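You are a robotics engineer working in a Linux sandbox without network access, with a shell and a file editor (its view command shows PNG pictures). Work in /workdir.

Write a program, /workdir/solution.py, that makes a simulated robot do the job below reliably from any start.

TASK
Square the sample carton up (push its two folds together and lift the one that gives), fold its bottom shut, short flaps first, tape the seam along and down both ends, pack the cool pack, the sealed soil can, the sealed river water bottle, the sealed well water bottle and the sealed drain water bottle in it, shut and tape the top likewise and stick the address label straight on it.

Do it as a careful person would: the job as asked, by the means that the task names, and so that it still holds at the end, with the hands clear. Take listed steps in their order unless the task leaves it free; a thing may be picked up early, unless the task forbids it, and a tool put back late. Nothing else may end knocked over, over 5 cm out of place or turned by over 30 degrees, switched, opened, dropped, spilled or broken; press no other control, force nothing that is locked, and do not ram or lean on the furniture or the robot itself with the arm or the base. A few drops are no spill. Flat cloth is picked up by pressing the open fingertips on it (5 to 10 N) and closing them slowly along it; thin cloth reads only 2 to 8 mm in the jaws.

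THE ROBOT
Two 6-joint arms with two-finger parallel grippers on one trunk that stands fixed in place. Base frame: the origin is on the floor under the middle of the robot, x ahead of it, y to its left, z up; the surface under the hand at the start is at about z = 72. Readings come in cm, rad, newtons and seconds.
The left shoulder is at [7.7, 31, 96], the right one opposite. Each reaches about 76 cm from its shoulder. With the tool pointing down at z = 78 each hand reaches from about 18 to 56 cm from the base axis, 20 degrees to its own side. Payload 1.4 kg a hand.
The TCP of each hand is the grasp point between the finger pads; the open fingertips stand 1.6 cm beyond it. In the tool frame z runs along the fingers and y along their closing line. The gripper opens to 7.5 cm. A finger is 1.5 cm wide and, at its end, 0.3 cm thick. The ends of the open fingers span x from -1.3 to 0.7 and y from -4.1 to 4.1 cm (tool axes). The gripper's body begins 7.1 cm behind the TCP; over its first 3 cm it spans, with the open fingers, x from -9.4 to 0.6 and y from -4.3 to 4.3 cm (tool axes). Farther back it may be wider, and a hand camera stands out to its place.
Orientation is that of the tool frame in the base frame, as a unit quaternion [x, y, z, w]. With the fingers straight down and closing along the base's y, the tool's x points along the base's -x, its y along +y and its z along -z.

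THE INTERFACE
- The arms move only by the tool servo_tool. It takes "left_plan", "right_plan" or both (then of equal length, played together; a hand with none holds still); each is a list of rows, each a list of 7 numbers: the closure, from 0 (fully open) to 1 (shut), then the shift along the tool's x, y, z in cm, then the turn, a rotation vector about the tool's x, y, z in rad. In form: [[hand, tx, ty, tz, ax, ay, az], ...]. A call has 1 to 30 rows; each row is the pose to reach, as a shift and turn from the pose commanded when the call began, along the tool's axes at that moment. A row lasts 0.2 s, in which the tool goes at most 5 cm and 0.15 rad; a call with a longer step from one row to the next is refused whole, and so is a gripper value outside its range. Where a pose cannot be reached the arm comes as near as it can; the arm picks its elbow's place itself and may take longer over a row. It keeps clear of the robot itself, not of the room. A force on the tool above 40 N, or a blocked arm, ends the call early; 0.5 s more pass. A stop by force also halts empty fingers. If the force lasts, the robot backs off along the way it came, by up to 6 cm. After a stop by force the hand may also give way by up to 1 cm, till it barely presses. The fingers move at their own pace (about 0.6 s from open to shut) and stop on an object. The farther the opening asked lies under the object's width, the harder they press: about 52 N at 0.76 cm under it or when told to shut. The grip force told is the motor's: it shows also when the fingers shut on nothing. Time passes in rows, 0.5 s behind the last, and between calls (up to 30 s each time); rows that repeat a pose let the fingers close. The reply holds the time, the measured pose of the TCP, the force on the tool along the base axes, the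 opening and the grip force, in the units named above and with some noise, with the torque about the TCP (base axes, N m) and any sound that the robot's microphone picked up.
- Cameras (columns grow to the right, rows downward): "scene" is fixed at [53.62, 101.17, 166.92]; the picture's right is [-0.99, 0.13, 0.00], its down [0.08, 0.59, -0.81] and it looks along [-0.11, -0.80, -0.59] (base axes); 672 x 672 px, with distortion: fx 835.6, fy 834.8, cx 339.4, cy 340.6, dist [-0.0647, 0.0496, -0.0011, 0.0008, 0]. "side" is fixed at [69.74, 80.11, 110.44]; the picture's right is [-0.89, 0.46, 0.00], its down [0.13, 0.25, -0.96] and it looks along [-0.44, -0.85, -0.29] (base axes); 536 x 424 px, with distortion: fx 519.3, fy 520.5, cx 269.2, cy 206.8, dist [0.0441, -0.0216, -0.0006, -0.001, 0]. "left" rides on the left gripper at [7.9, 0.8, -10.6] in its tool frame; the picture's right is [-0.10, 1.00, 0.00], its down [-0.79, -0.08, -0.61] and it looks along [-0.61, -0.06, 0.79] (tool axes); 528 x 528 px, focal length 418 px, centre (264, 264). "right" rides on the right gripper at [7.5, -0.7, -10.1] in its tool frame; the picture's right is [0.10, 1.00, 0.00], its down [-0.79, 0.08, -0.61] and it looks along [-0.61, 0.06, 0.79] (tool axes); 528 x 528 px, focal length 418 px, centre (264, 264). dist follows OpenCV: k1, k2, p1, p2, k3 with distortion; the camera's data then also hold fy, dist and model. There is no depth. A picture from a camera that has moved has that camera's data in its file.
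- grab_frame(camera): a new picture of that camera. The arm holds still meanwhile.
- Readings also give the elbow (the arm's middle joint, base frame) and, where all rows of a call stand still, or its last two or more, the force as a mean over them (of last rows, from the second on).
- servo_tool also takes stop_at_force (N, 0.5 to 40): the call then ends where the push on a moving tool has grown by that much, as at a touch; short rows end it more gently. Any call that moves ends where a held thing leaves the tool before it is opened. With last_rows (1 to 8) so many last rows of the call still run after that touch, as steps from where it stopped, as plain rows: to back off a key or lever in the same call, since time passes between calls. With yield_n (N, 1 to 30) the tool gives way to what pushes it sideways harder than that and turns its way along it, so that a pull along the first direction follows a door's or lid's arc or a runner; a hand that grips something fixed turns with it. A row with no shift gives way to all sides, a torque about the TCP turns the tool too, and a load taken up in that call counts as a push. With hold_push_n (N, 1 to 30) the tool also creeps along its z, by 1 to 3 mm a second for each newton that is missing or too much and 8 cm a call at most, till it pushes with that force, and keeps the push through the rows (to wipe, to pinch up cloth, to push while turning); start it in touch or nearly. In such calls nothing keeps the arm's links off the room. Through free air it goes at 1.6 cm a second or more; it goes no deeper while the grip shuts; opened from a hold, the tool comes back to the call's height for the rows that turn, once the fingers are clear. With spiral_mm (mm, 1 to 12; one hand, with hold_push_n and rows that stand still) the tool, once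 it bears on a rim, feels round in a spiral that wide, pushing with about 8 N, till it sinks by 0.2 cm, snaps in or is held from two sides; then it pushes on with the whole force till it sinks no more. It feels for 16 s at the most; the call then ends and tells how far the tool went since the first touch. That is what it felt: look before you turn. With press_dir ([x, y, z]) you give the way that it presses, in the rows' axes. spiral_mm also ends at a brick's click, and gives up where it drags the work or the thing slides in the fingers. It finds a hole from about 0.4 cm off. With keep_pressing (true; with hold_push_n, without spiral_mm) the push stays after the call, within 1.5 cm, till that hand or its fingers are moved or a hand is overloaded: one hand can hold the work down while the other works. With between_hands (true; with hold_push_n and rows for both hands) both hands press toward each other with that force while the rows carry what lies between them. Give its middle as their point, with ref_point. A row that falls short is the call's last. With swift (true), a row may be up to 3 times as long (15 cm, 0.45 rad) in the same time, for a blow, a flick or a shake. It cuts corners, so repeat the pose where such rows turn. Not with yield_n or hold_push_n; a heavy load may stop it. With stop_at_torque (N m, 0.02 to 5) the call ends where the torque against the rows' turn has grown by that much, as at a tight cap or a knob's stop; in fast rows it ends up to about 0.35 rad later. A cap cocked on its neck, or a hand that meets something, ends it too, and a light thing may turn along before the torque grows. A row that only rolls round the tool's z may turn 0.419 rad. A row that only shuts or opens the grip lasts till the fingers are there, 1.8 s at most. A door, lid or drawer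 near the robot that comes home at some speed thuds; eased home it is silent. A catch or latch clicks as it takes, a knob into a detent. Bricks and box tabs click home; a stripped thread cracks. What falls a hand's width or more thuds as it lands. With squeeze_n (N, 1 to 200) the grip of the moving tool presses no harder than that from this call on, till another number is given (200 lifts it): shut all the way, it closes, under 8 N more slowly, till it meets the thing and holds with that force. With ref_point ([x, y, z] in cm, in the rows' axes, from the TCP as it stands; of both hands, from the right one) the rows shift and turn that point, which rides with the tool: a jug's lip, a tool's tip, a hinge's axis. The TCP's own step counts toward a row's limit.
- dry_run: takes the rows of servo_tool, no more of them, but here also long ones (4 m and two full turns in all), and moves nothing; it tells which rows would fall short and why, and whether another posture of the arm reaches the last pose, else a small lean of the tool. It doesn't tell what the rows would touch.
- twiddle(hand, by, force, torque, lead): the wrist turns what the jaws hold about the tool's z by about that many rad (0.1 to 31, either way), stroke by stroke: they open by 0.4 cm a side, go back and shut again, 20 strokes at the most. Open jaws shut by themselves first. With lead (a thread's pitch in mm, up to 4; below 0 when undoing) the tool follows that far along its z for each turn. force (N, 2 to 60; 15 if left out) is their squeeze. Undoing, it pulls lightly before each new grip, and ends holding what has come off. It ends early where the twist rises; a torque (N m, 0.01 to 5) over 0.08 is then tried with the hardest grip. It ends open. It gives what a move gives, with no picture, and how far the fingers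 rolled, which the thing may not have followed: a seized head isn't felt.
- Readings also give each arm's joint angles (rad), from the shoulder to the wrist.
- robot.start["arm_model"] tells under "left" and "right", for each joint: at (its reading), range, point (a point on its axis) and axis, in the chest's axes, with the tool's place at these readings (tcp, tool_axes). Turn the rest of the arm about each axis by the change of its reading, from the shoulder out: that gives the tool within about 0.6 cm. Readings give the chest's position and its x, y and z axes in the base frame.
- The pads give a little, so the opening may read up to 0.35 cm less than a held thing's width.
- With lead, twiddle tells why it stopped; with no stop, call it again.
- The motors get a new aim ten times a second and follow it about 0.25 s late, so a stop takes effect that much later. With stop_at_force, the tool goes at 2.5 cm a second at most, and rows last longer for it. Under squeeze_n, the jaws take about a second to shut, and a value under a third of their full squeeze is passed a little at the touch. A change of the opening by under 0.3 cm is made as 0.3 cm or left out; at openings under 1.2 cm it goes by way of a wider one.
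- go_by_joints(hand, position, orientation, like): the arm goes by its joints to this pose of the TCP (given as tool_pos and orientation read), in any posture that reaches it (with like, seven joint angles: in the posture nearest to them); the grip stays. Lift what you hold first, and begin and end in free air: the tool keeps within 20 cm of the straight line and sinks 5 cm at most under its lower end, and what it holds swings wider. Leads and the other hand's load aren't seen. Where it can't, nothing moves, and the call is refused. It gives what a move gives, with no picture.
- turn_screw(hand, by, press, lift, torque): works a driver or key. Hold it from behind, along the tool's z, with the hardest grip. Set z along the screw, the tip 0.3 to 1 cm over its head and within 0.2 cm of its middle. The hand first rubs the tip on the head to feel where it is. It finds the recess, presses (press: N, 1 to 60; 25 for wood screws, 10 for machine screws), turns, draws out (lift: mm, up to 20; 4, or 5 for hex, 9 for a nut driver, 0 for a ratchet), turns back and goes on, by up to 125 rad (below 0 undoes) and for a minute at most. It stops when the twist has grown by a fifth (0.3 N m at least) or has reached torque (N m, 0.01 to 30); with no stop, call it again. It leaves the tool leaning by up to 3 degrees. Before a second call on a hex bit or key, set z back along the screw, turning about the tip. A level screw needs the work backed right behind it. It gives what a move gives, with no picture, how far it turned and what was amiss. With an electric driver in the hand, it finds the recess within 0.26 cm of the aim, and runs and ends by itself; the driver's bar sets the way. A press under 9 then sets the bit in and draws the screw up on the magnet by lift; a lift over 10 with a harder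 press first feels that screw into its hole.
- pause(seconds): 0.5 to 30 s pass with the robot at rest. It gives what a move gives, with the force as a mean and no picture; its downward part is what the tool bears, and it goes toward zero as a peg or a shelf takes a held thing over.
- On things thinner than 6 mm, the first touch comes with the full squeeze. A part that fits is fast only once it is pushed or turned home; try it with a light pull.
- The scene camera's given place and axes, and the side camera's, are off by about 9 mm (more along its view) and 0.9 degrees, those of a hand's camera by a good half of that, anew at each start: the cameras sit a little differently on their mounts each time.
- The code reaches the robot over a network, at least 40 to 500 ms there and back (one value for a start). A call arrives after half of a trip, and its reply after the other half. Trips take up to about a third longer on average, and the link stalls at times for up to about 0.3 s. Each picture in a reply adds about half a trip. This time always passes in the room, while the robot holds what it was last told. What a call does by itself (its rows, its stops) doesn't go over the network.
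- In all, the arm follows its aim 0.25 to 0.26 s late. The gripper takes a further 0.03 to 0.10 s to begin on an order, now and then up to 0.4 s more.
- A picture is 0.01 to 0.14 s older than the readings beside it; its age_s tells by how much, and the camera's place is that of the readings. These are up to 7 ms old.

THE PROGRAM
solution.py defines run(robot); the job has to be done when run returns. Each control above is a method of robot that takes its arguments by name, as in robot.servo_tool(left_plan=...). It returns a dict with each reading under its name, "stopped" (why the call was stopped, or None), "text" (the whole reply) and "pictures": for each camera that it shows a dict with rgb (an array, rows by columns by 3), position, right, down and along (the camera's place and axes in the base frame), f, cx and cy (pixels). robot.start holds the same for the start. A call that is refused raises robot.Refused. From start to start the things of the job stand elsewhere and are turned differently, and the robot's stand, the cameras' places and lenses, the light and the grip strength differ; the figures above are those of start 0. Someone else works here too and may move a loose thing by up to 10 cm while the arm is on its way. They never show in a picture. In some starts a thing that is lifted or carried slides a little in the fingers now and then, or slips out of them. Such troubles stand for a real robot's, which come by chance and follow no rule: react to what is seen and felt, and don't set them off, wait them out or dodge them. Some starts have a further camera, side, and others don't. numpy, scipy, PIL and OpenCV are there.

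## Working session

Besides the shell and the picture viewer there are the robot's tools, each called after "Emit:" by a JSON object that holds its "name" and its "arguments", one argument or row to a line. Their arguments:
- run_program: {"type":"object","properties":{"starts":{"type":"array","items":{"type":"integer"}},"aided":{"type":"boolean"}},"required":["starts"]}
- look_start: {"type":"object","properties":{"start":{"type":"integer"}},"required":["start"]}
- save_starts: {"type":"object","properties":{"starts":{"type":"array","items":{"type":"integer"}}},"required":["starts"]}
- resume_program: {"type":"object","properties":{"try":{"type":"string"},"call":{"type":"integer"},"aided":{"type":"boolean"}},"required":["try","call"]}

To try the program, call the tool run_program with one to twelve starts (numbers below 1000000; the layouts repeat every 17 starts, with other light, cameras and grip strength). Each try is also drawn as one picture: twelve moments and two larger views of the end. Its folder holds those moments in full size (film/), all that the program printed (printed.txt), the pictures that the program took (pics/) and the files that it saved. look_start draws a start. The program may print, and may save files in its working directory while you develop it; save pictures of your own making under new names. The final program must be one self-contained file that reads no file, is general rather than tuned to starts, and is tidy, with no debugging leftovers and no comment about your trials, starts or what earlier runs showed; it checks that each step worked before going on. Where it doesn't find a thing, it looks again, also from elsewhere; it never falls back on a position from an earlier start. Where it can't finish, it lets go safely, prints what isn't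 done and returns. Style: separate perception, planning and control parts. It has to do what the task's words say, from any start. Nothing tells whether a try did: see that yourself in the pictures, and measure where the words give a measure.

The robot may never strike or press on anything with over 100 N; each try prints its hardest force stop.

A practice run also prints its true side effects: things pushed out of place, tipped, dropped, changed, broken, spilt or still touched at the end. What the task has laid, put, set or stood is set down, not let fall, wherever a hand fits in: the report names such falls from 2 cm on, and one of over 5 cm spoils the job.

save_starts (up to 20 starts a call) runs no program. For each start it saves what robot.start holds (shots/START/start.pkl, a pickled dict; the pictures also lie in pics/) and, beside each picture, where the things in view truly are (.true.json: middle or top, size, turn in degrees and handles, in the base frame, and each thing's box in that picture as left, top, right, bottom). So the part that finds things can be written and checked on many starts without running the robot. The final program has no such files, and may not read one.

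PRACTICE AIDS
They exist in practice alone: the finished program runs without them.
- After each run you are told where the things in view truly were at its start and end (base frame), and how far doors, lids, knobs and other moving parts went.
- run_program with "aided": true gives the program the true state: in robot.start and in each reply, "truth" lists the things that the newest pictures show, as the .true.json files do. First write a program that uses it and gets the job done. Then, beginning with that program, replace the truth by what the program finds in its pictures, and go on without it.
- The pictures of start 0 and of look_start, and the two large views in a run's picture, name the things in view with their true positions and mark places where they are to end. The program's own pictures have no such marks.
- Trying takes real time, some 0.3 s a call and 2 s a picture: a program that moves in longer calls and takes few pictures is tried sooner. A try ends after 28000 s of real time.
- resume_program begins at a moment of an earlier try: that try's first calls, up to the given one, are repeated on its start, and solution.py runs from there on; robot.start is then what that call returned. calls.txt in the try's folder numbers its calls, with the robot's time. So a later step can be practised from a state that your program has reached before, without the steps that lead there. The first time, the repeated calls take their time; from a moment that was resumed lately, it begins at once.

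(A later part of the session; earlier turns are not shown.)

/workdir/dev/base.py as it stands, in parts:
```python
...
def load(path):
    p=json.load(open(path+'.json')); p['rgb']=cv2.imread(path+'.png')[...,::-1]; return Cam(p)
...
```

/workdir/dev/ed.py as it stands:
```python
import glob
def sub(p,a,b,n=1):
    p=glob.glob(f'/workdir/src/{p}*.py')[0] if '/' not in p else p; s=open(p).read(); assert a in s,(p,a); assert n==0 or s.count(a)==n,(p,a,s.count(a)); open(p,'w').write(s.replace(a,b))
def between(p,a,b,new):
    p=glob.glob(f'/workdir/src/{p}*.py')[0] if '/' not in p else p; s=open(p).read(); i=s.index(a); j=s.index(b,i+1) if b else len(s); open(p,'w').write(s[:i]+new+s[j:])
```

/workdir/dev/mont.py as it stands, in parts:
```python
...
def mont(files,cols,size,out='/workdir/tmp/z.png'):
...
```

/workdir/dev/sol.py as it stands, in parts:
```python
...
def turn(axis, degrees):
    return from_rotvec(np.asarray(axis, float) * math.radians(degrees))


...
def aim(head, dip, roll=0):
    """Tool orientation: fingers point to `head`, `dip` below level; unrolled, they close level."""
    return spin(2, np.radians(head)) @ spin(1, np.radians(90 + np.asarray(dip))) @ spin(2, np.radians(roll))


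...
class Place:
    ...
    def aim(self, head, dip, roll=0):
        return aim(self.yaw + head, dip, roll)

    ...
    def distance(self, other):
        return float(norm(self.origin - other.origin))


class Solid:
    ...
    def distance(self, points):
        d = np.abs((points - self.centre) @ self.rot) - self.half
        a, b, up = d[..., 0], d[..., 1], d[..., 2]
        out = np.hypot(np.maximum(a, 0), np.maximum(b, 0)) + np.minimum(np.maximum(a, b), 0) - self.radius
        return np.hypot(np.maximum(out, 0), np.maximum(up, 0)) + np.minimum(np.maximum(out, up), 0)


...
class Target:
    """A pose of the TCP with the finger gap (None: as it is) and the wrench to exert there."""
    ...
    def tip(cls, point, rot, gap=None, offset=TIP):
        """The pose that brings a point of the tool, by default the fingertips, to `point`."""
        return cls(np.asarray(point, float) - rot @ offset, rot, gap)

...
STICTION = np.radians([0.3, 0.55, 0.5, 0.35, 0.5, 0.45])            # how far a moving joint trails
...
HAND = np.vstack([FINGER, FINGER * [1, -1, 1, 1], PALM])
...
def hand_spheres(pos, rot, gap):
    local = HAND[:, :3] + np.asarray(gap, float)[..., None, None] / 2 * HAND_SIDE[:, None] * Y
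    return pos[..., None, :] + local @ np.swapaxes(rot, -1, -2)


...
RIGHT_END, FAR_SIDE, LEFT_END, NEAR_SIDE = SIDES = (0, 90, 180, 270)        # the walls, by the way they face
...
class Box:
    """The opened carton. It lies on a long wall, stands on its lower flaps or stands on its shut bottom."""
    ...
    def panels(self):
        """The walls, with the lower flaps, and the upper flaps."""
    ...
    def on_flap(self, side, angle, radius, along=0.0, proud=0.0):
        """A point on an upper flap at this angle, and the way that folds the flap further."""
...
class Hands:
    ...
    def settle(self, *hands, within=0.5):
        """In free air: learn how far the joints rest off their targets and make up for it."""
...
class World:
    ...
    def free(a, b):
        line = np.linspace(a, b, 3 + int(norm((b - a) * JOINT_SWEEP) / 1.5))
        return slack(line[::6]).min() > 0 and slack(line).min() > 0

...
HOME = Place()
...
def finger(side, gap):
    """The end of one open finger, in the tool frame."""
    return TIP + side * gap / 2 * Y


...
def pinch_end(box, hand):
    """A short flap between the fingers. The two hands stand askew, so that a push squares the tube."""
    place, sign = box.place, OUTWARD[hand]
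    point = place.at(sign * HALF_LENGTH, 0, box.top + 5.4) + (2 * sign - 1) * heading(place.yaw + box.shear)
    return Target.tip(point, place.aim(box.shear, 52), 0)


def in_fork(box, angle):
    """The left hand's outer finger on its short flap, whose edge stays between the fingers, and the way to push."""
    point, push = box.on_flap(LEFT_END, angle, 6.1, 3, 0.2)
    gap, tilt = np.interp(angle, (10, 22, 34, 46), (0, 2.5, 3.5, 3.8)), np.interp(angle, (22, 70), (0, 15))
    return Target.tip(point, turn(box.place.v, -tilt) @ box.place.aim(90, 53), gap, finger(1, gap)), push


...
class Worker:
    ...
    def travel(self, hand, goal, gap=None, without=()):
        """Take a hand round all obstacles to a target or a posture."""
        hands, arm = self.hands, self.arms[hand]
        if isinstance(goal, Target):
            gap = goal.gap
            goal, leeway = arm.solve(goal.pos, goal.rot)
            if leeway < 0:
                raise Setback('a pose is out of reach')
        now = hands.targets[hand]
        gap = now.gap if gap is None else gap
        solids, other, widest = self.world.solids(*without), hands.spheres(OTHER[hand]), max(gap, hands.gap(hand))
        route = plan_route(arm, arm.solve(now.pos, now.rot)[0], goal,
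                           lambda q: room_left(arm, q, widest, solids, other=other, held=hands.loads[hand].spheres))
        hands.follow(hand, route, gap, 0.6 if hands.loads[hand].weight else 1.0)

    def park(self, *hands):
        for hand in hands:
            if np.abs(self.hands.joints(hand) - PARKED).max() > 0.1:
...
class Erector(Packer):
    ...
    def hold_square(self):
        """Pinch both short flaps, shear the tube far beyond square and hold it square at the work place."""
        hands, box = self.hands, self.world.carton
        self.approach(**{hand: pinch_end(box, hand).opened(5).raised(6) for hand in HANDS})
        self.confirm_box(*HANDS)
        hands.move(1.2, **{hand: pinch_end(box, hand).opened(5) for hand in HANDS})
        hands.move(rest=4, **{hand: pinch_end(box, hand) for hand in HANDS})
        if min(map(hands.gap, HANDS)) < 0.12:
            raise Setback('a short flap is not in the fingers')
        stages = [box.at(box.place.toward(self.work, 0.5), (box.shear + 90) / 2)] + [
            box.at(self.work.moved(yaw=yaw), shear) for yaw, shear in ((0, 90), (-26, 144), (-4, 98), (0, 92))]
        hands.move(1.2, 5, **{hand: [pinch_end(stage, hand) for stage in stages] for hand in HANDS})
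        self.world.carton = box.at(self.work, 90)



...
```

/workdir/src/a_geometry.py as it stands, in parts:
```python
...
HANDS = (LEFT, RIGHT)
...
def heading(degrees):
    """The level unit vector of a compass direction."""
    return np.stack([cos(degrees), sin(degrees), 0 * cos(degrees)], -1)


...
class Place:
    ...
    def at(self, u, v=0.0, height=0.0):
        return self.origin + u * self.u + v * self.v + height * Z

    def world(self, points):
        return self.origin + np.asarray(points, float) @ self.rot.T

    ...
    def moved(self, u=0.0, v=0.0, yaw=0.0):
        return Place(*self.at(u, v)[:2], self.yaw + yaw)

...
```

View /workdir/runs/078_start0/film.png

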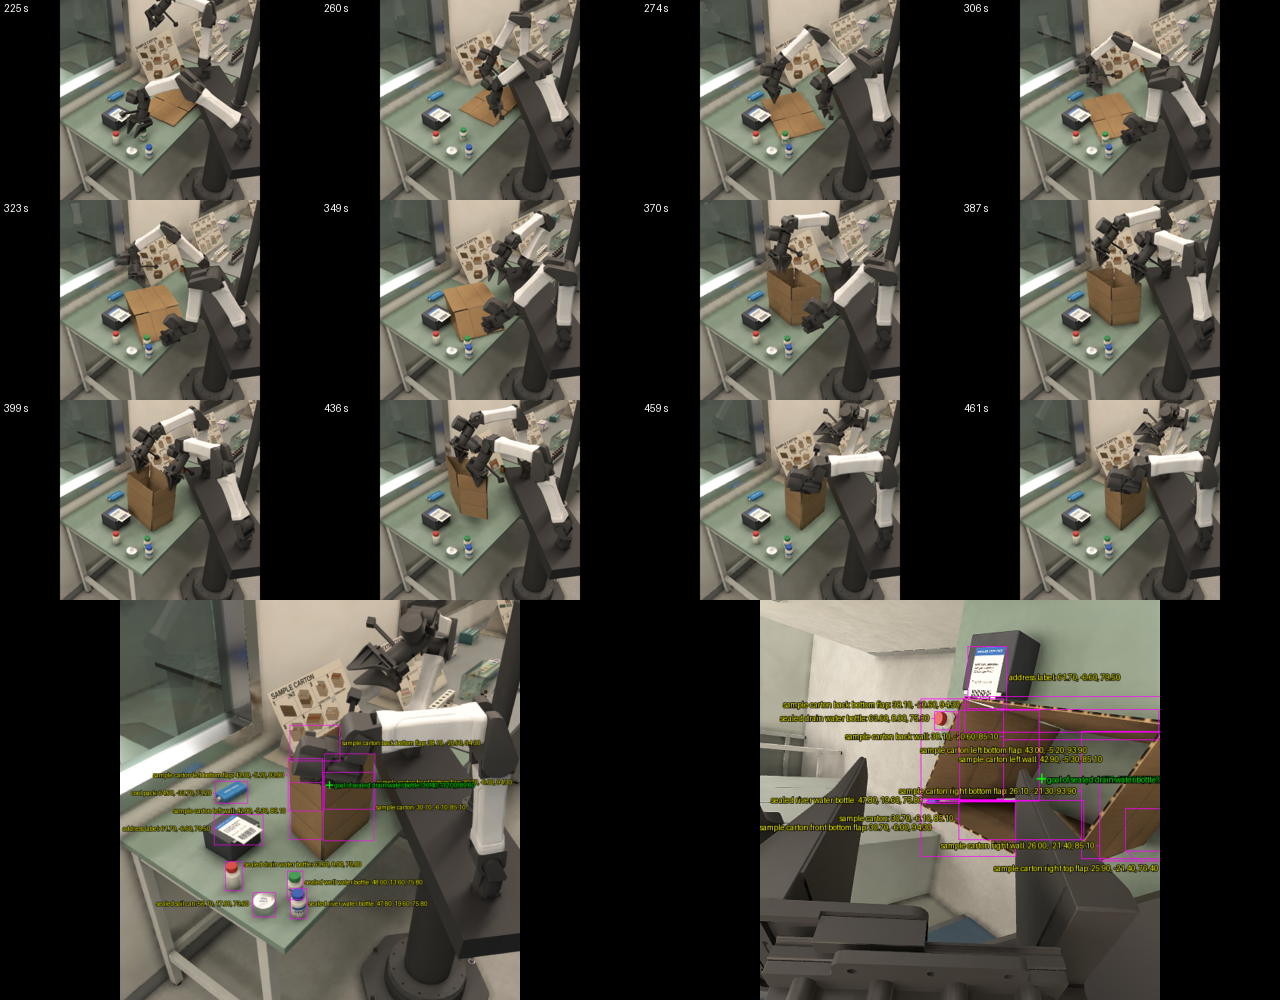

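```bash
cd /workdir; ls runs/078_start0/film runs/078_start0/pics | tr '\n' ' '; cat dev/mont.py; sed -n '/^HAND = /,/^class Arm/p' src/b_robot.py; grep -n "TIP =" src/*.py
```

```text
runs/078_start0/film: 00_225s.png 01_260s.png 02_274s.png 03_306s.png 04_323s.png 05_349s.png 06_370s.png 07_387s.png 08_399s.png 09_436s.png 10_459s.png 11_461s.png  runs/078_start0/pics: 170_right.json 170_right.png 172_scene.json 172_scene.png 173_right.json 173_right.png 181_scene.json 181_scene.png 183_right.json 183_right.png 187_scene.json 187_scene.png 188_left.json 188_left.png 189_right.json 189_right.png 193_scene.json 193_scene.png 213_scene.json 213_scene.png 215_right.json 215_right.png 217_left.json 217_left.png 220_right.json 220_right.png 223_left.json 223_left.png 224_scene.json 224_scene.png import sys,glob,cv2,numpy as np,os
# usage: mont.py run cols size patterns...
def mont(files,cols,size,out='/workdir/tmp/z.png'):
    ims=[]
    for f in files:
        im=cv2.imread(f) if isinstance(f,str) else f
        sc=size/max(im.shape[:2]); im=cv2.resize(im,None,fx=sc,fy=sc,interpolation=cv2.INTER_AREA if sc<1 else cv2.INTER_CUBIC)
        o=np.zeros((size,size,3),np.uint8); o[:im.shape[0],:im.shape[1]]=im[:size,:size]
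        if isinstance(f,str): cv2.putText(o,os.path.basename(f)[:-4],(4,16),0,.55,(0,255,255),2)
        ims.append(o)
    while len(ims)%cols: ims.append(ims[0]*0)
    cv2.imwrite(out,np.vstack([np.hstack(ims[i:i+cols]) for i in range(0,len(ims),cols)]))
if __name__=='__main__':
    run=sorted(glob.glob(f'/workdir/runs/{sys.argv[1]}*'))[-1]; fs=[]
    for p in sys.argv[4:] or ['*']:
        fs+=[f for f in sorted(glob.glob(f'{run}/pics/{p}*.png')) if '000_' not in f or p.startswith('000')]
    print(run,len(fs)); mont(fs,int(sys.argv[2]),int(sys.argv[3]))
HAND = np.vstack([FINGER, FINGER * [1, -1, 1, 1], PALM])
HAND_SIDE = np.r_[np.ones(len(FINGER)), -np.ones(len(FINGER)), np.zeros(len(PALM))]
RADII = np.r_[HAND[:, 3], 3.3, 3.3, 3.5, 4.0, [3.2] * 5, 4.5, [3.3] * 4]
FROM_TIP = np.r_[norm(HAND[:, :3] - TIP), np.full(len(RADII) - len(HAND), 20.0)]

BEAM = Solid([3.8, 0, 82.4], [11.9, 43.3, 2.6])
TRUNK = [BEAM, Solid.post(0, 0, 6.5, 0, 85), Solid.post(-3.5, 0, 2.5, 85, 170)]
SHOULDERS = [Solid.post(6, y, 4.5, 85, 99) for y in (30, -30)]


def hand_spheres(pos, rot, gap):
    local = HAND[:, :3] + np.asarray(gap, float)[..., None, None] / 2 * HAND_SIDE[:, None] * Y
    return pos[..., None, :] + local @ np.swapaxes(rot, -1, -2)


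class Arm:
src/a_geometry.py:172:TIP = np.array([0.1, 0.0, 1.6])          # the shut fingertips in the tool frame
src/b_robot.py:27:FROM_TIP = np.r_[norm(HAND[:, :3] - TIP), np.full(len(RADII) - len(HAND), 20.0)]
src/e_planning.py:7:PAST_TIP = np.flatnonzero(FROM_TIP > 2.4)                           # spheres that must never touch the work
```

```bash
cd /workdir; rm -f tmp/z.png; python3 - <<'EOF'
import sys; sys.path.insert(0,'dev')
from mont import *
r='runs/078_start0/'
a=cv2.imread(r+'pics/193_scene.png')[180:480,250:550]
mont([r+'film/08_399s.png',a],2,640)
EOF
sed -n 1,22p src/b_robot.py; sed -n 1,75p src/e_planning.py
```

```text
# =====================================================================================================
# Model of the robot
# =====================================================================================================

JOINT_LOW = np.array([-2.583, -1.536, 0.035, -1.536, 0.035, -2.059])
JOINT_HIGH = np.array([3.019, 2.059, 3.054, 1.536, 3.107, 2.059])
STIFFNESS = np.array([80, 80, 80, 10, 10, 10.0])                    # N m / rad
STICTION = np.radians([0.3, 0.55, 0.5, 0.35, 0.5, 0.45])            # how far a moving joint trails
FLEX = np.array([1, 1, 1, 3, 3, 3]) / 1000                          # rad / N m, unseen by the motors
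PLAY = np.array([2.6, 2.6, 2.6, 2, 4.5, 4.5]) / 1000                # rad to either side, unseen too
UPPER_ARM, FOREARM, WRIST = 26.4, np.array([24.5, 0, 6.0]), 7.4
TCP = np.array([4.4, 0, 16.63])                                     # from the wrist, in tool axes
FULL_GAP = 7.5

# Spheres that cover the hand: x, y, z, radius. A finger's y counts from its pad.
FINGER = np.array([
    [0.1, 0.2, 1.15, 0.5], [-0.1, 0.3, 0.2, 0.75], [-1.4, 0.3, -0.3, 0.6], [-0.3, 0.5, -1.2, 1.0],
    [-2.4, 0.5, -1.4, 0.9], [-0.6, 0.9, -2.9, 1.4], [-3.0, 0.8, -3.0, 1.3], [-5.2, 0.8, -3.4, 1.1],
    [-7.3, 1.0, -4.4, 1.1], [-0.8, 1.4, -5.0, 1.7], [-3.5, 1.4, -5.0, 1.7], [-6.2, 1.4, -5.4, 1.6],
    [-8.4, 1.5, -5.2, 1.3], [-0.9, 2.0, -6.6, 1.7], [-8.0, 2.0, -6.4, 1.6]])
PALM = np.array([[x, y, -7.6, 1.9] for x in (-1, -4.4, -7.8) for y in (-3, 0, 3)] + [
    [-8, 0, -10.3, 2], [-4.4, 0, -11, 3.1], [-4.4, 0, -14, 3.1], [-4.4, 0, -17, 3.3],
# =====================================================================================================
# Planning
# =====================================================================================================

PARKED = np.array([-0.6, 0.0, 1.35, 1.1, 1.57, 0.0])
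RANDOM = np.random.default_rng(1)
PAST_TIP = np.flatnonzero(FROM_TIP > 2.4)                           # spheres that must never touch the work
TAPER = np.clip(FROM_TIP / 10, 0.3, 1)[PAST_TIP]                    # near the tips less room will do
JOINT_SWEEP = np.array([45, 45, 38, 24, 18, 10.0])                  # cm that the hand goes for one rad


class World:
    """Everything on the table, as last seen."""

    def __init__(self):
        self.table = self.gun_home = None
        self.leaflet, self.feeder, self.gun, self.carton = Leaflet(), make_feeder(), make_gun(), make_flat_carton()
        self.bottles = [make_bottle(f'{water} water bottle', colour)
                        for water, colour in (('river', BLUE), ('well', GREEN), ('drain', RED))]
        self.items, self.packed = [make_cool_pack(), make_can()] + self.bottles, []

    def things(self):
        return [self.leaflet, self.feeder, self.gun, self.carton] + self.items

    def fixtures(self):
        """The obstacles that have to stay where they are."""
        return self.solids(self.carton, *self.items)

    def solids(self, *without):
        """All obstacles but these things. Until the leaflet is found, all space at its height is one."""
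        if self.leaflet.place is None:
            return [Solid([60, 0, TABLE_Z], [200, 200, Leaflet.HEIGHT + 1])]
        return self.table.surroundings() + [solid for thing in self.things() if thing.place is not None
                                            and thing not in without for solid in thing.solids()]


def room_left(arm, q, gap, solids, other=None, held=()):
    """How much room (cm) an arm has in these postures; only the fingertips may touch the table.

    `other` holds the other arm's spheres, `held` those of a load in the tool frame.
    """
    spheres = arm.spheres(q, gap)
    room = [trunk_clearance(spheres) - 1.5, clearance(spheres, RADII, solids),
            ((spheres[..., PAST_TIP, 2] - RADII[PAST_TIP] - TABLE_Z) / TAPER).min(-1)]
    if other is not None:
        room.append(separation(spheres, RADII, *other))
    if len(held):
        pos, rot = arm.pose(q)
        load = pos[..., None, :] + held[:, :3] @ np.swapaxes(rot, -1, -2)
        links = slice(len(HAND) + 4, None)
        room += [clearance(load, held[:, 3], [*solids, *TRUNK, *SHOULDERS]),
                 (load[..., 2] - held[:, 3] - TABLE_Z).min(-1),
                 separation(load, held[:, 3], spheres[..., links, :], RADII[links])]
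        if other is not None:
            room.append(separation(load, held[:, 3], *other))
    return np.min(room, 0)


def room_at_work(pos, rot, gap, work):
    """How much room a hand has at solids that only its fingertips may touch."""
    own = PAST_TIP < len(HAND)
    spheres, radii = hand_spheres(pos, rot, gap)[..., PAST_TIP[own], :], RADII[PAST_TIP[own]]
    return np.min([((solid.distance(spheres) - radii) / TAPER[own]).min(-1) for solid in work], 0)


def ease(arm, pos, rot, gap, solids, **conditions):
    """Like room_left, for poses of the tool; nearness to the joints' limits counts as lack of room."""
    q, leeway = arm.solve(pos, rot)
    room, gap = np.array(20 * leeway), np.broadcast_to(gap, leeway.shape).ravel()
    able = np.flatnonzero(leeway > 0)
    for batch in np.array_split(able, 1 + len(able) // 800) if len(able) else ():
        room.flat[batch] = np.minimum(room.flat[batch],
                                      room_left(arm, q.reshape(-1, 6)[batch], gap[batch], solids, **conditions))
    return room
```

View /workdir/tmp/z.png

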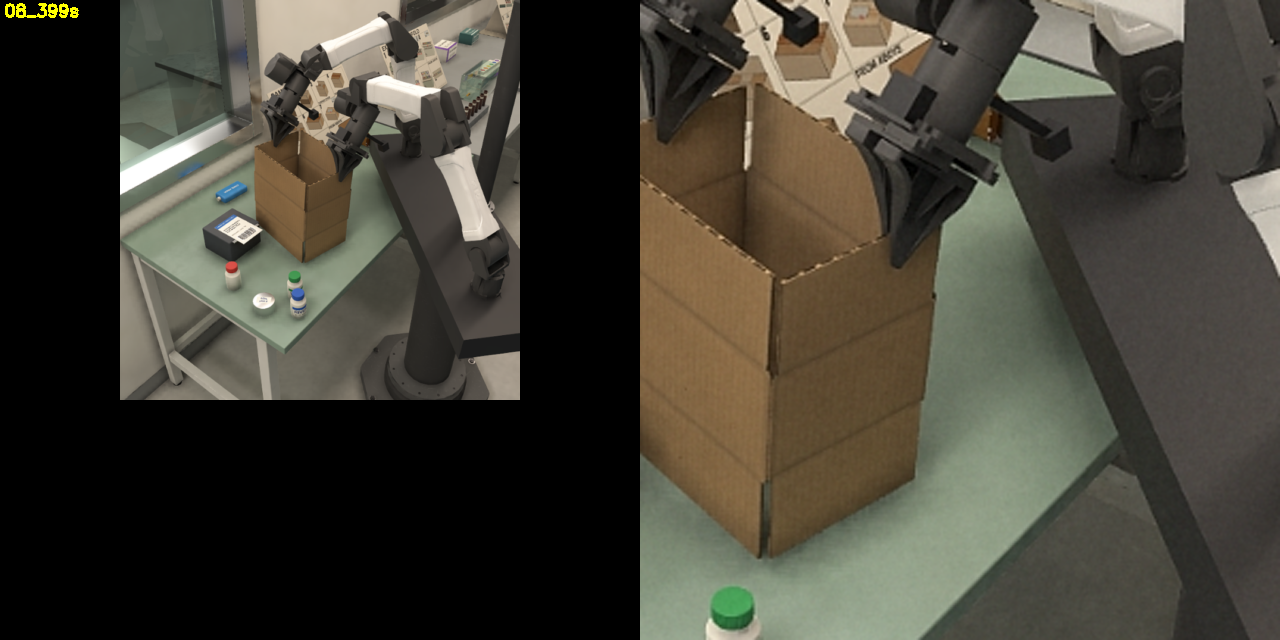

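```bash
cd /workdir; cat > tmp/f1.py <<'EOF'
import sys; sys.path.insert(0,'/workdir/dev')
from sol import *
import pickle
np.set_printoptions(precision=1,suppress=True,linewidth=200)
for run in ('078_start0','077_start0'):
  for h,qc,qr,drag,w in pickle.load(open(f'/workdir/runs/{run}/free.pkl','rb')):
    e=np.degrees(qr-qc+STICTION*drag)
    if np.abs(e).max()>1.2 and w.startswith(('appr','look')): print(h,w,np.degrees(qc),e,drag)
box=Box(HOME,90)
for along in (3,1.5,0):
  for dip in (53,58,63):
    out=[]
    for angle in (0,22,34,46,58,70):
        point, push = box.on_flap(LEFT_END, angle, 6.1, along, 0.2)
        gap, tilt = np.interp(angle, (10, 22, 34, 46), (0, 2.5, 3.5, 3.8)), np.interp(angle, (22, 70), (0, 15))
        t=Target.tip(point, turn(box.place.v, -tilt) @ box.place.aim(90, dip), gap, finger(1, gap))
        sp=hand_spheres(t.pos,t.rot,t.gap); P=box.panels()
        out.append([(P[i].distance(sp)-HAND[:,3]).min() for i in (7,3)])
    print(along,dip,*np.array(out).T)
EOF
python3 tmp/f1.py
```

```text
right look_at:2138 [ 48.  -31.2  93.7  77.5 104.2 104.2] [-1.7 -0.5  0.9 -1.4 -1.7 -2.1] [ 1. -1.  1.  1.  1.  1.]
left approach:2111 [ 62.1  24.1  66.2  73.  125.8  60.2] [-0.2  1.2 -0.   0.1 -1.3 -0.1] [ 1.  1. -1.  1. -1.  1.]
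right look_at:2138 [ 46.2 -32.6  94.9  76.5 102.4 104.6] [-1.5 -0.2  0.2 -0.8 -1.6 -2.1] [ 1. -1.  1.  1.  1.  1.]
left look_at:2138 [ 26.8  15.7  59.8  74.1  54.2 106.1] [-0.2  1.7  0.1  0.5 -0.3  0. ] [-1. -1.  1.  1. -1.  1.]
right look_at:2138 [ 53.8 -42.  110.8  62.9 122.6 -85.2] [-1.1 -0.7  0.4 -1.  -1.6 -1.5] [ 1. -1.  1. -1.  1. -1.]
right look_at:2138 [ 54.1 -42.3 111.4  62.5 123.3 -91.5] [-1.  -0.5  0.2 -0.9 -1.2 -1.4] [ 1. -1.  1. -1.  1. -1.]
left look_at:2138 [ 3.9  9.  83.4 70.5 22.8 94.2] [-0.1  1.4 -0.2  0.3  1.1 -0.3] [-1. -1.  1. -1. -1. -1.]
right approach:2109 [-17.7   3.4 152.5   4.3  86.8  48.6] [ 0.1  1.3 -1.4  0.5 -0.5 -0.6] [ 1.  1.  1. -1. -1.  1.]
left approach:2109 [ 23.2  27.8 139.9 -22.3  77.1  55.8] [0.2 1.2 0.5 0.8 0.3 0.2] [-1.  1.  1. -1. -1.  1.]
right approach:2109 [-18.6  66.1  58.2  67.5  54.1 -30.8] [ 0.3  0.6 -1.7  1.1  0.1 -0.2] [-1.  1. -1. -1. -1.  1.]
right look_at:2136 [ 59.7 -12.7  99.9  69.8 127.7 -17.9] [-0.3 -0.7  0.6 -0.9 -0.4 -1.3] [ 1. -1.  1. -1.  1. -1.]
right look_at:2136 [  98.6  -50.1  137.    66.8  165.2 -104.5] [-1.  -2.9  1.4 -5.  -1.  -5.9] [ 1. -1.  1. -1.  1. -1.]
right look_at:2136 [  81.7  -32.5  122.6   59.9  153.2 -106.2] [-0.9 -1.   1.  -2.3 -0.8 -2.8] [-1.  1. -1. -1. -1. -1.]
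left look_at:2136 [12.6 -9.8 94.8 57.4 37.5 97.6] [0.6 1.4 0.4 0.2 0.9 0.7] [-1.  1. -1.  1. -1.  1.]
3 53 [ 1.9  1.7  1.3  0.6  0.1 -0.8] [9.8 9.7 9.4 8.9 8.4 7.8]
3 58 [ 2.3  2.1  1.8  1.2  0.7 -0.1] [9.2 9.  8.6 8.1 7.5 6.8]
3 63 [2.7 2.5 2.3 1.8 1.2 0.6] [8.5 8.2 7.8 7.3 6.6 5.9]
1.5 53 [3.1 2.8 2.4 1.9 1.2 0.4] [8.5 8.3 8.  7.7 7.1 6.4]
1.5 58 [3.6 3.4 2.9 2.5 1.9 1.2] [7.9 7.7 7.4 6.9 6.3 5.5]
1.5 63 [4.1 3.9 3.5 3.1 2.6 1.9] [7.3 7.1 6.7 6.1 5.4 4.6]
0 53 [4.2 4.  3.6 3.1 2.3 1.7] [7.1 7.  6.7 6.3 5.8 5.1]
0 58 [4.8 4.6 4.2 3.8 3.1 2.5] [6.7 6.4 6.1 5.7 5.  4.2]
0 63 [5.3 5.1 4.8 4.4 3.9 3.3] [6.1 5.8 5.5 5.  4.2 3.3]
```

```bash
cd /workdir/dev; python3 - <<'EOF'
from ed import *
sub('f_',"(2 * sign - 1) * heading(place.yaw + box.shear)\n    return Target.tip(point, place.aim(box.shear, 52), 0)","(2 * sign + 1.5) * heading(place.yaw + box.shear)\n    return Target.tip(point, place.aim(box.shear, 54), 0)")
sub('f_',"box.on_flap(LEFT_END, angle, 6.1, 3, 0.2)","box.on_flap(LEFT_END, angle, 6.1, 0.5, 0.2)")
sub('f_',"box.place.aim(90, 53), gap","box.place.aim(90, 55), gap")
sub('j_',"""        hands, arm = self.hands, self.arms[hand]
        if isinstance(goal, Target):
            gap""","""        hands, arm, exact = self.hands, self.arms[hand], isinstance(goal, Target)
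        if exact:
            gap""")
sub('j_',"""0.6 if hands.loads[hand].weight else 1.0)
""","""0.6 if hands.loads[hand].weight else 1.0)
        if exact:
            hands.settle(hand)
""")
sub('l_',"""        self.world.carton = box.at(self.work, 90)
""","""        lag = sum(map(hands.lag, HANDS)) / 2
        self.world.carton = box.at(self.work.moved(v=0.7 * lag @ self.work.v), 90)
""")
EOF
./build; cat ../src/k_items.py; sed -n '/^class Target/,$p' ../src/a_geometry.py
```

```text
class Packer(Worker):
    """Moving the items about."""

    def take_item(self, carry):
        """Pick an item up. Returns False if it no longer stands where the carry was planned for."""
        hands, item, hand = self.hands, carry.item, carry.hand
        self.park(OTHER[hand])
        self.travel(hand, carry.pick().raised(HOVER[0]).backed(HOVER[1]))
        place = sight(item, self.eyes.take(hand))
        if place is None:
            self.find(item)
            return False
        moved, item.place = place.distance(item.place), place
        if moved > 2:
            return False
        grip = carry.pick()
        hands.move(1.5, **{hand: [grip.raised(HOVER[0] / 2).backed(HOVER[1] / 2), grip]})
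        hands.settle(hand)
        hands.grip(hand, 0)
        if abs(hands.gap(hand) - item.width) > 0.7:
            raise Setback(f'the {item.name} is not in the fingers')
        hands.loads[hand] = item_load(item, grip)
        hands.move(1.5, **{hand: grip.raised(9).opened(0)})
        return True

    def set_item(self, carry, in_box):
        hands, item, hand, end = self.hands, carry.item, carry.hand, carry.setting().opened(0)
        inward = (self.world.carton.place.origin - carry.foot) * [0.14, 0.14, 0]
        way = [end.raised(19).shifted(inward), end.raised(10).shifted(inward), end.raised(5)] if in_box else [end.raised(9)]
        self.travel(hand, way[0], without=(item,))
        hands.move(**{hand: way + [end.raised(1.2)]})
        hands.settle(hand)
        if hands.gap(hand) < item.width - 0.8:
            raise Setback(f'the {item.name} has slipped out')
        hands.move(CREEP, **{hand: end.raised(-0.4)})
        hands.loads[hand] = Load()
        item.place = Place(*carry.foot[:2], carry.set_head - carry.turned)
        item.place.origin[2] = carry.foot[2]
        gap = item.width + (1.2 if in_box else GRIP_SLACK)
        hands.move(**{hand: end})
        hands.grip(hand, gap)
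        away = way[::-1] if in_box else [end.raised(HOVER[0]).backed(HOVER[1])]
        hands.move(2.5, **{hand: [target.opened(gap) for target in away]})

    def bring(self, item, goal_for, zone=NO_SPHERES, pinned=()):
        """Bring an item to a goal, by way of another spot if need be; items in the way are moved first."""
        world = self.world
        for _ in range(8):
            goal = goal_for(item)
            carry = plan_bringing(world, self.arms, item, goal, pinned)
            if carry is None:
                break
            blockers = carry.blockers(world, self.arms)
            if blockers and len(pinned) < 2:
                self.put_aside(blockers[0], np.vstack([zone, carry.sweep(self.arms)]), (*pinned, item))
                continue
            if self.take_item(carry):
                self.set_item(carry, goal.in_box and carry.final)
                if carry.final:
                    return
        raise Setback(f'no way to move the {item.name}')

    def put_aside(self, item, zone, pinned=()):
        box = Box(self.work, 90).upright().solids()
        self.bring(item, lambda _: table_goal(self.world, self.arms, item, zone, item.place.origin, box), zone, pinned)

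    def clear(self, zone):
        """Move all items out of the spheres that the work needs."""
        for _ in range(8):
            for item in in_the_way(self.world, zone)[:1]:
                self.put_aside(item, zone)

    def pack(self):
        world = self.world
        while world.items:
            item = world.items[0]
            self.bring(item, lambda _: box_goal(world, self.arms, item))
            world.packed.append(world.items.pop(0))

class Target:
    """A pose of the TCP with the finger gap (None: as it is) and the wrench to exert there."""

    def __init__(self, pos, rot, gap=None, wrench=np.zeros(6)):
        self.pos, self.rot, self.gap, self.wrench = np.array(pos, float), rot, gap, wrench

    @classmethod
    def tip(cls, point, rot, gap=None, offset=TIP):
        """The pose that brings a point of the tool, by default the fingertips, to `point`."""
        return cls(np.asarray(point, float) - rot @ offset, rot, gap)

    def point(self, offset=TIP):
        return self.pos + self.rot @ offset

    def shifted(self, shift):
        return Target(self.pos + shift, self.rot, self.gap, self.wrench)

    def raised(self, height):
        return self.shifted(height * Z)

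    def backed(self, distance):
        return self.shifted(-distance * self.rot[:, 2])

    def opened(self, gap):
        return Target(self.pos, self.rot, gap, self.wrench)

    def slack(self):
        return Target(self.pos, self.rot, self.gap)

    def pushing(self, force, moment=ZERO, at=TIP):
        """The same pose, exerting `force` at a point of the tool and `moment` (N m)."""
        return Target(self.pos, self.rot, self.gap, np.r_[force, np.cross(self.rot @ at / 100, force) + moment])

    def carried(self, source, goal):
        """This pose after what it holds has gone from one place to another."""
        change = goal.rot @ source.rot.T
        wrench = np.r_[change @ self.wrench[:3], change @ self.wrench[3:]]
        return Target(goal.world(source.local(self.pos)), change @ self.rot, self.gap, wrench)

    def toward(self, other, share):
        rot = self.rot @ from_rotvec(share * to_rotvec(self.rot.T @ other.rot))
        return Target(self.pos + share * (other.pos - self.pos), rot, self.gap + share * (other.gap - self.gap),
                      self.wrench + share * (other.wrench - self.wrench))
```

Emit:
{"name": "resume_program", "arguments": {
  "try": "078_start0",
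  "call": 144,
  "aided": true
}}

```text
start 0: the program ran to its end; ended at 580 s after 89 calls; force stops 0; side effects: pk carton back bottom is still touched; pk carton front bottom is still touched; picture: runs/079_start0/film.png
truly, at the start (base frame, cm): sample carton middle [33.1, -17.5, 72.2], turned -135.0 degrees; cool pack middle [42.3, 8.6, 73.2], turned 6.0 degrees; sample carton inside top [29.9, -14.4, 80.3], turned -135.0 degrees; sealed soil can middle [56.1, 17.0, 73.6], turned 168.0 degrees; sealed river water bottle middle [47.8, 19.6, 75.8], turned -160.0 degrees; sealed well water bottle middle [51.8, 4.6, 75.8], turned -162.0 degrees; sealed drain water bottle middle [63.6, 8.0, 75.8], turned 31.0 degrees; address label middle [61.7, -6.6, 79.5], turned -135.0 degrees; sample carton left top flap middle [41.8, -21.2, 72.8], turned to 0.0 degrees (shut 90.0, open 0.0); sample carton front top flap middle [39.5, -24.0, 72.2], turned to 0.0 degrees (shut 90.0, open 0.0); sample carton left wall middle [35.6, -15.1, 72.8], turned to 2.0 degrees (shut 90.0, open 0.0); sample carton back top flap middle [28.2, -35.3, 73.1], turned to 0.0 degrees (shut 90.0, open 0.0); sample carton left bottom flap middle [29.4, -8.9, 72.8], turned to 0.0 degrees (shut 90.0, open 0.0); sample carton back wall middle [21.8, -28.8, 73.1], turned to 178.0 degrees (shut 90.0, open 0.0); sample carton front bottom flap middle [26.6, -11.1, 72.2], turned to 0.0 degrees (shut 90.0, open 0.0); sample carton back bottom flap middle [15.3, -22.4, 73.1], turned to 0.0 degrees (shut 90.0, open 0.0)
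truly, at the end (base frame, cm): sample carton middle [35.2, -16.2, 85.1], turned -59.0 degrees; cool pack middle [64.6, -33.7, 73.2], turned 41.0 degrees; sample carton inside top [42.2, -12.0, 89.6], turned -59.0 degrees; sealed soil can middle [56.1, 17.0, 73.6], turned 168.0 degrees; sealed river water bottle middle [47.8, 19.6, 75.8], turned -160.0 degrees; sealed well water bottle middle [48.0, 13.6, 75.8], turned -166.0 degrees; sealed drain water bottle middle [63.6, 8.0, 75.8], turned 31.0 degrees; address label middle [61.7, -6.6, 79.5], turned -135.0 degrees; sample carton front bottom flap middle [38.7, -14.1, 90.4], turned to 87.7 degrees (shut 90.0, open 0.0); sample carton left bottom flap middle [38.3, -5.6, 89.8], turned to 89.6 degrees (shut 90.0, open 0.0); sample carton back bottom flap middle [46.0, -10.0, 91.1], turned to 76.7 degrees (shut 90.0, open 0.0); sample carton right bottom flap middle [46.3, -18.6, 89.8], turned to 89.5 degrees (shut 90.0, open 0.0); sample carton left wall middle [36.2, -2.1, 85.1], turned to 89.2 degrees (shut 90.0, open 0.0); sample carton back wall middle [49.3, -7.9, 85.1], turned to 90.8 degrees (shut 90.0, open 0.0); sample carton right wall middle [48.3, -22.1, 85.1], turned to 89.2 degrees (shut 90.0, open 0.0); sample carton front top flap middle [35.2, -16.3, 76.0], turned to -1.2 degrees (shut 90.0, open 0.0)
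truly, parts that move: sample carton left top flap turns from 90 (shut) to 0 (open) degrees: 0 at the start, -1.4 to 0.2 on the way, -1.2 at the end; sample carton front top flap turns from 90 (shut) to 0 (open) degrees: 0 at the start, -1.2 to 2.5 on the way, -1.2 at the end; sample carton left wall turns from 90 (shut) to 0 (open) degrees: 2 at the start, 2 to 92.8 on the way, 89.2 at the end; sample carton back top flap turns from 90 (shut) to 0 (open) degrees: 0 at the start, -1.1 to 1.2 on the way, 1.2 at the end; sample carton left bottom flap turns from 90 (shut) to 0 (open) degrees: 0 at the start, 0 to 124.9 on the way, 89.6 at the end; sample carton back wall turns from 90 (shut) to 0 (open) degrees: 178 at the start, 87.2 to 178 on the way, 90.8 at the end; sample carton front bottom flap turns from 90 (shut) to 0 (open) degrees: 0 at the start, -2.4 to 90.3 on the way, 87.7 at the end; sample carton back bottom flap turns from 90 (shut) to 0 (open) degrees: 0 at the start, -6.9 to 90.3 on the way, 76.7 at the end
ABORT   File "/workdir/dev/devrun.py", line 21, in send
    try: _send(s,rows,opt)
         ~~~~~^^^^^^^^^^^^
  File "/workdir/dev/sol.py", line 789, in send
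    raise Stopped(trouble)
sol.Stopped: stopped in row 15 (left hand): the arm was blocked (hand on something outside); the commanded pose is now the measured one
```

```bash
cd /workdir; dev/lq 079_start0 200 180 | sed -n '/checkpoint.*shorts/,$p' | tail -75
```

```text
== checkpoint 196 shorts t=478
#198 fold_longs:2553 R 35,-9,101 e-0.4,-0.1,0.2 a5 g0.0 
#200 fold_longs:2554 R 37,-8,90 e-0.5,-0.1,-0.6 a3 g0.0 F0,0,-8 
   T [35.1, -16.2, 85.1] yaw -58 tilt 90 | Fb=-2 Ft=2 Lb=101 Rb=92
#201 fold_longs:2556 R 37,-8,90 e-0.5,-0.1,-0.6 a3 g0.0 F0,0,-6 
#202 pinch_long:2528 L 42,5,96 e-0.2,0.2,-1.2 a2 g4.6 
#203 pinch_long:2528 L 42,5,96 e-0.2,-0.1,-1.0 a2 g4.6 
   T [35.2, -16.1, 85.1] yaw -60 tilt 90 | Bw=92 Lw=88
#206 fold_longs:2559 L 42,-3,94 e0.0,0.1,-0.5 a1 g0.3 F0,0,-4 
   T [35.2, -16.1, 85.1] yaw -60 tilt 90 | Bb=46
   T [35.2, -16.1, 85.1] yaw -60 tilt 90 | Lb=87 Rb=87
#208 finish_long:2542 L 40,-3,92 e-0.2,0.3,-0.2 a1 g0.3 F0,0,-4 
   T [34.7, -16.0, 85.1] yaw -61 tilt 90 | Bb=73 Bw=90 Lb=89 Lw=90 Rb=89
   T [34.7, -16.0, 85.2] yaw -61 tilt 90 | Bb=41 Lb=86 Rb=87
   T [34.7, -16.0, 85.1] yaw -61 tilt 90 | Bb=35
   T [34.7, -16.0, 85.1] yaw -61 tilt 90 | Rw=90
#212 pinch_long:2528 L 28,-3,96 e-0.6,0.0,-1.0 a2 g4.5 
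   T [34.7, -16.0, 85.1] yaw -61 tilt 90 | Ft=1
   T [35.0, -15.8, 85.2] yaw -61 tilt 90 |
#216 finish_long:2542 L 36,-6,92 e-0.4,-0.2,-0.1 a1 g0.3 F0,0,-4 
   T [35.2, -15.4, 85.1] yaw -61 tilt 90 | Bb=33 Fb=77 Lb=89 Rb=89
   T [35.4, -15.6, 85.2] yaw -61 tilt 90 | Fb=43 Lb=87 Rb=86
   T [35.4, -15.6, 85.1] yaw -61 tilt 90 | Fb=38
   box  [ 42.1 -12.2 -62.8  91.2  88.1  34.6  88.5  39.7] err [-0.5 -0.5 -1.8  1.5  2.1  1.4  1.9  1.5] (np.float64(0.9205882352941176), 2)
== checkpoint 223 longs t=552
staged True [  0.8 -53.1 346.2]
   off leafl[-1.  -0.2 -1. ] addre[-0.7 -0.4 -0.4] tape [-1.  -0.2  0.2] cool [-0.6 -0.3 -1. ] soil [-0.4 -0.5  0. ] river[-0.3 -0.4  0. ] well [ 8.  -5.6  0. ] drain[-0.6 -0.5  0.
== checkpoint 226 gun2 t=558
#227 approach:2113 L 46,-5,101 e-0.3,-0.1,-1.7 a2 g0.0 
#230 shut_longs:2575 L 46,-5,96 e-0.3,-0.0,-0.4 a1 g0.0 | R 37,-16,96 e-0.1,0.1,0.2 a1 g0.0 
#231 shut_longs:2576 L 42,-7,91 e0.1,-0.4,0.3 a1 g0.0 F-0,-0,-8 | R 41,-14,91 e-0.2,0.3,0.0 a1 g0.0 F0,0,-8 
   T [35.1, -16.5, 85.1] yaw -59 tilt 90 | Bb=90 Fb=90 Lb=90 Rb=90
#232 shut_longs:2578 L 40,-8,91 e1.0,-1.1,1.3 a4 g4.2 F-0,-0,-16 STOP stopped in row 15 (left hand): the arm was blocked (hand on something outside); the comman
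   T [35.2, -16.2, 85.1] yaw -59 tilt 90 | Bb=77 Fb=88 Ft=-1
ABORT   File "/workdir/dev/devrun.py", line 21, in send
    try: _send(s,rows,opt)
         ~~~~~^^^^^^^^^^^^
  File "/workdir/dev/sol.py", line 789, in send
    raise Stopped(trouble)
sol.Stopped: stopped in row 15 (left hand): the arm was blocked (hand on something outside); the commanded pose is now the measured one

== checkpoint 233 end t=579
```

```bash
cd /workdir; grep -l "was blocked" runs/*/log.txt runs/*/printed.txt 2>/dev/null | tr '\n' ' '; grep -h -B1 "was blocked" runs/0[5-7]*/log.txt | grep "^#" | cut -c1-170; tail -3 runs/079_start0/calls.txt | cut -c1-300
```

```text
runs/026_start7/log.txt runs/032_start7/log.txt runs/060_start0/log.txt runs/066_start0/log.txt runs/079_start0/log.txt runs/060_start0/printed.txt runs/066_start0/printed.txt runs/079_start0/printed.txt #96 square_up:2263 R 39,-10,86 e16.9,-6.3,9.1 a42 g0.0 STOP stopped in row 16 (right hand): the arm was blocked (hand on something outside); the comma
#198 shut_longs:2468 L 39,-12,91 e1.6,-0.2,1.0 a4 g4.2 F-0,-0,-16 STOP stopped in row 10 (left hand): the arm was blocked (hand on something outside); the comman
#232 shut_longs:2578 L 40,-8,91 e1.0,-1.1,1.3 a4 g4.2 F-0,-0,-16 STOP stopped in row 15 (left hand): the arm was blocked (hand on something outside); the comman
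231 574.7 s servo_tool
232 579.0 s servo_tool
233 579.3 s grab_frame
```

```bash
cd /workdir; grep -l "18" runs/04[0-9]*/exp_copy.py | tail -3
```

```text
runs/046_start7/exp_copy.py
runs/048_start7/exp_copy.py
runs/049_start7/exp_copy.py
```

```bash
cd /workdir; for r in 040 041 042 043; do echo "== $r"; grep -h "F.*-1[2-9]\|F.*-2[0-9]" runs/${r}_start7/log.txt runs/${r}_start7/printed.txt 2>/dev/null | head -3 | cut -c1-200; done; tail -40 runs/043_start7/exp_copy.py | cut -c1-220
```

```text
== 040
== 041
== 042
== 043
from arm import *
def main(b):
    x=b.mem['box']; u,v=x.u,x.v; H=x.H; gr=b.mem['gr']; t=-u
    T=lambda a,z,phi,F=O: gun_goal(gr,x.at(a,0,z),t,phi,F)
    b.move(right=[T(-16,25,15),T(15,25,10)]); L=b.goal['left'].slack(); b.move(left=[L,L.shift(6*Z)])
    b.look('side'); b.look('scene')
    b.swing(left=Goal(x.at(-21,0,24),aim(x.yaw,60))); b.look('left')
```

```bash
cd /workdir; for r in 037 041 042; do echo "== $r"; tail -22 runs/${r}_start7/exp_copy.py | cut -c1-240; done; grep -h "left" runs/042_start7/printed.txt | head -8 | cut -c1-220
```

```text
== 037
from gun import *
from fold import *
def main(b):
    x=box_truth(b,18.1); u,v=x.u,x.v; U=x.yaw; H=x.H; b.mem['box']=x
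    g=gun_truth(b); gr=grasp_in_gun(20,x=-7.5); p,R=tool_for(g,gr)
    b.move(right=(b.cmd['right'][0]+12*u,None))
    b.joints('right',p+14*Z,R); b.close('right',0.3,hold=0); b.move(right=(p,R),v=1.5,hold=2); b.close('right',1); gshow(b)
    p2=np.array([37,-30,p[2]]); R2=rz(math.radians(-90))@R
    b.move(right=[(p+.7*Z,R),(p2+.7*Z,R2),(p2,R2)],v=1,hold=2); gshow(b)
    b.close('right',0.3); b.move(right=(p2+10*Z,R2)); b.look('right'); gshow(b)
    g=gun_truth(b); gr=flipg(grasp_in_gun(15,x=-5.2,dz=-0.6)); p,R=tool_for(g,gr); print(ik('right',p,R)[1])
    b.joints('right',p+10*Z,R); b.move(right=(p-.5*Z,R),v=1.5,hold=2); b.close('right',1); gshow(b)
    P,Q=b.pose('right'); g=gun_truth(b); gr=(g[1].T@(P-g[0]),g[1].T@Q); b.mem['gr']=gr; print(gr)
    b.move(right=(p+16*Z,R),v=1,hold=2); gshow(b)
    t=-u; T=lambda a,z,phi,F=np.zeros(3): gload('right',gun_pose(x.at(a,0,z),t,phi),gr,F)
    for a,z,phi in ((17,14,25),(12.7,13,25),(12.7,19.3,25),(0,19.3,25),(-12.7,19.3,25),(-12.7,13,25),(-12.7,13,0),(-12.7,13,45),(12.7,13,-30)): chk('right',[T(a,z,phi)],2.2)
    b.joints('right',*T(18,15,20)); groll(b,x,gr); b.look('scene'); b.look('side'); b.look('right')
== 041
from arm import *
def main(b):
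    x=b.mem['box']; u,v=x.u,x.v; H=x.H; gr=b.mem['gr']; t=-u
    T=lambda a,z,phi,F=O: gun_goal(gr,x.at(a,0,z-.7),t,phi,F)
    def go(*ps,pic=0,v=.4):
        b.move(right=list(ps),v=v,df=1.5,hold=2); groll(b,x,gr); fresh(b)
        if pic: b.look('side')
    L=b.goal['left'].slack(); b.move(left=[L,L.shift(5*Z),L.shift(5*Z-14*u)]); fresh(b); b.swing(left=Goal([15,60,105],aim(70,60)))
    go(T(-3,19.7,20,-5*Z),T(-9,19.7,40,-5*Z),pic=1,v=.8)
    go(T(-11.5,19.7,45,-3*Z),pic=1)
    go(T(-12.5,19.2,45,-1*Z),T(-13,18,45),pic=1)
    go(T(-12.9,15.5,45),T(-12.7,13,45),pic=1)
    for phi in (35,25,15,5): go(T(-13,13,phi),pic=1)
    go(T(-18,12,5),pic=1)
== 042
    x=b.mem['box']=box_truth(b,18.1); u,v=x.u,x.v; t=-u; groll(b,x,gr)
    gs=[gun_goal(gr,x.at(a,0,H+z),t,phi) for a,z,phi in ((3,1.2,10),(-3,1.2,20),(-8,1.2,35),(-12.7,1.2,45),(-12.7,-5,45),(-12.7,-5,15))]; chk('right',gs)
    Q=np.vstack([np.vstack([spheres('right',g.p,g.R,2.2)[0],gun_spheres(gr,g)]) for g in gs]); r=np.tile(np.r_[RAD,GUN[:,3]],len(gs)); out=[]
    for a in (-9,-4,1):
      for hd in range(-75,1,15):
        for ps in (25,35,50):
          for ro in (-45,0,45):
            g=tip(x.at(a,6.3,H+.3),aim(x.yaw+hd,ps,ro),0); S,m=spheres('left',g.p,g.R)
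            bx=clear(S,[box(x.at(0,0,H/2),[11.5,8,H/2],rz(rad(x.yaw)))],slice(NF,None))
            if m>.2: out.append((round(float(min(gap_between(S[4:],RAD[4:],Q,r),bx+1)),1),a,hd,ps,ro,g))
    best=max(out,key=lambda o:o[:5]); print(best[:5]); g=best[5]
    b.move(left=[g.shift(4*Z),g,g.push(-15*Z)]); fresh(b)
    T=lambda a,z,phi,F=O: gun_goal(gr,x.at(a,0,z),t,phi,F)
    def go(*ps,pic=0,v=.4):
        b.move(right=list(ps),v=v,df=1.5,hold=2); groll(b,x,gr); fresh(b)
        if pic: b.look('side')
    go(T(-3,19.5,20,-5*Z+t),T(-9,19.7,40,-5*Z+t),T(-11.5,19.7,45,-4*Z+t),v=.8)
    go(T(-12.5,19.2,48,-3*Z+2*u),T(-13,18,50,3*u-Z),pic=1)
    go(T(-13,15.5,50,4*u-Z),T(-13,14,50,4*u-Z),pic=1)
    for phi in (40,30,20): go(T(-13,14,phi,4*u),pic=1)
    go(T(-13,14,20),T(-16,14,20),pic=1)
    go(T(-24,22,20),pic=1,v=1)
```

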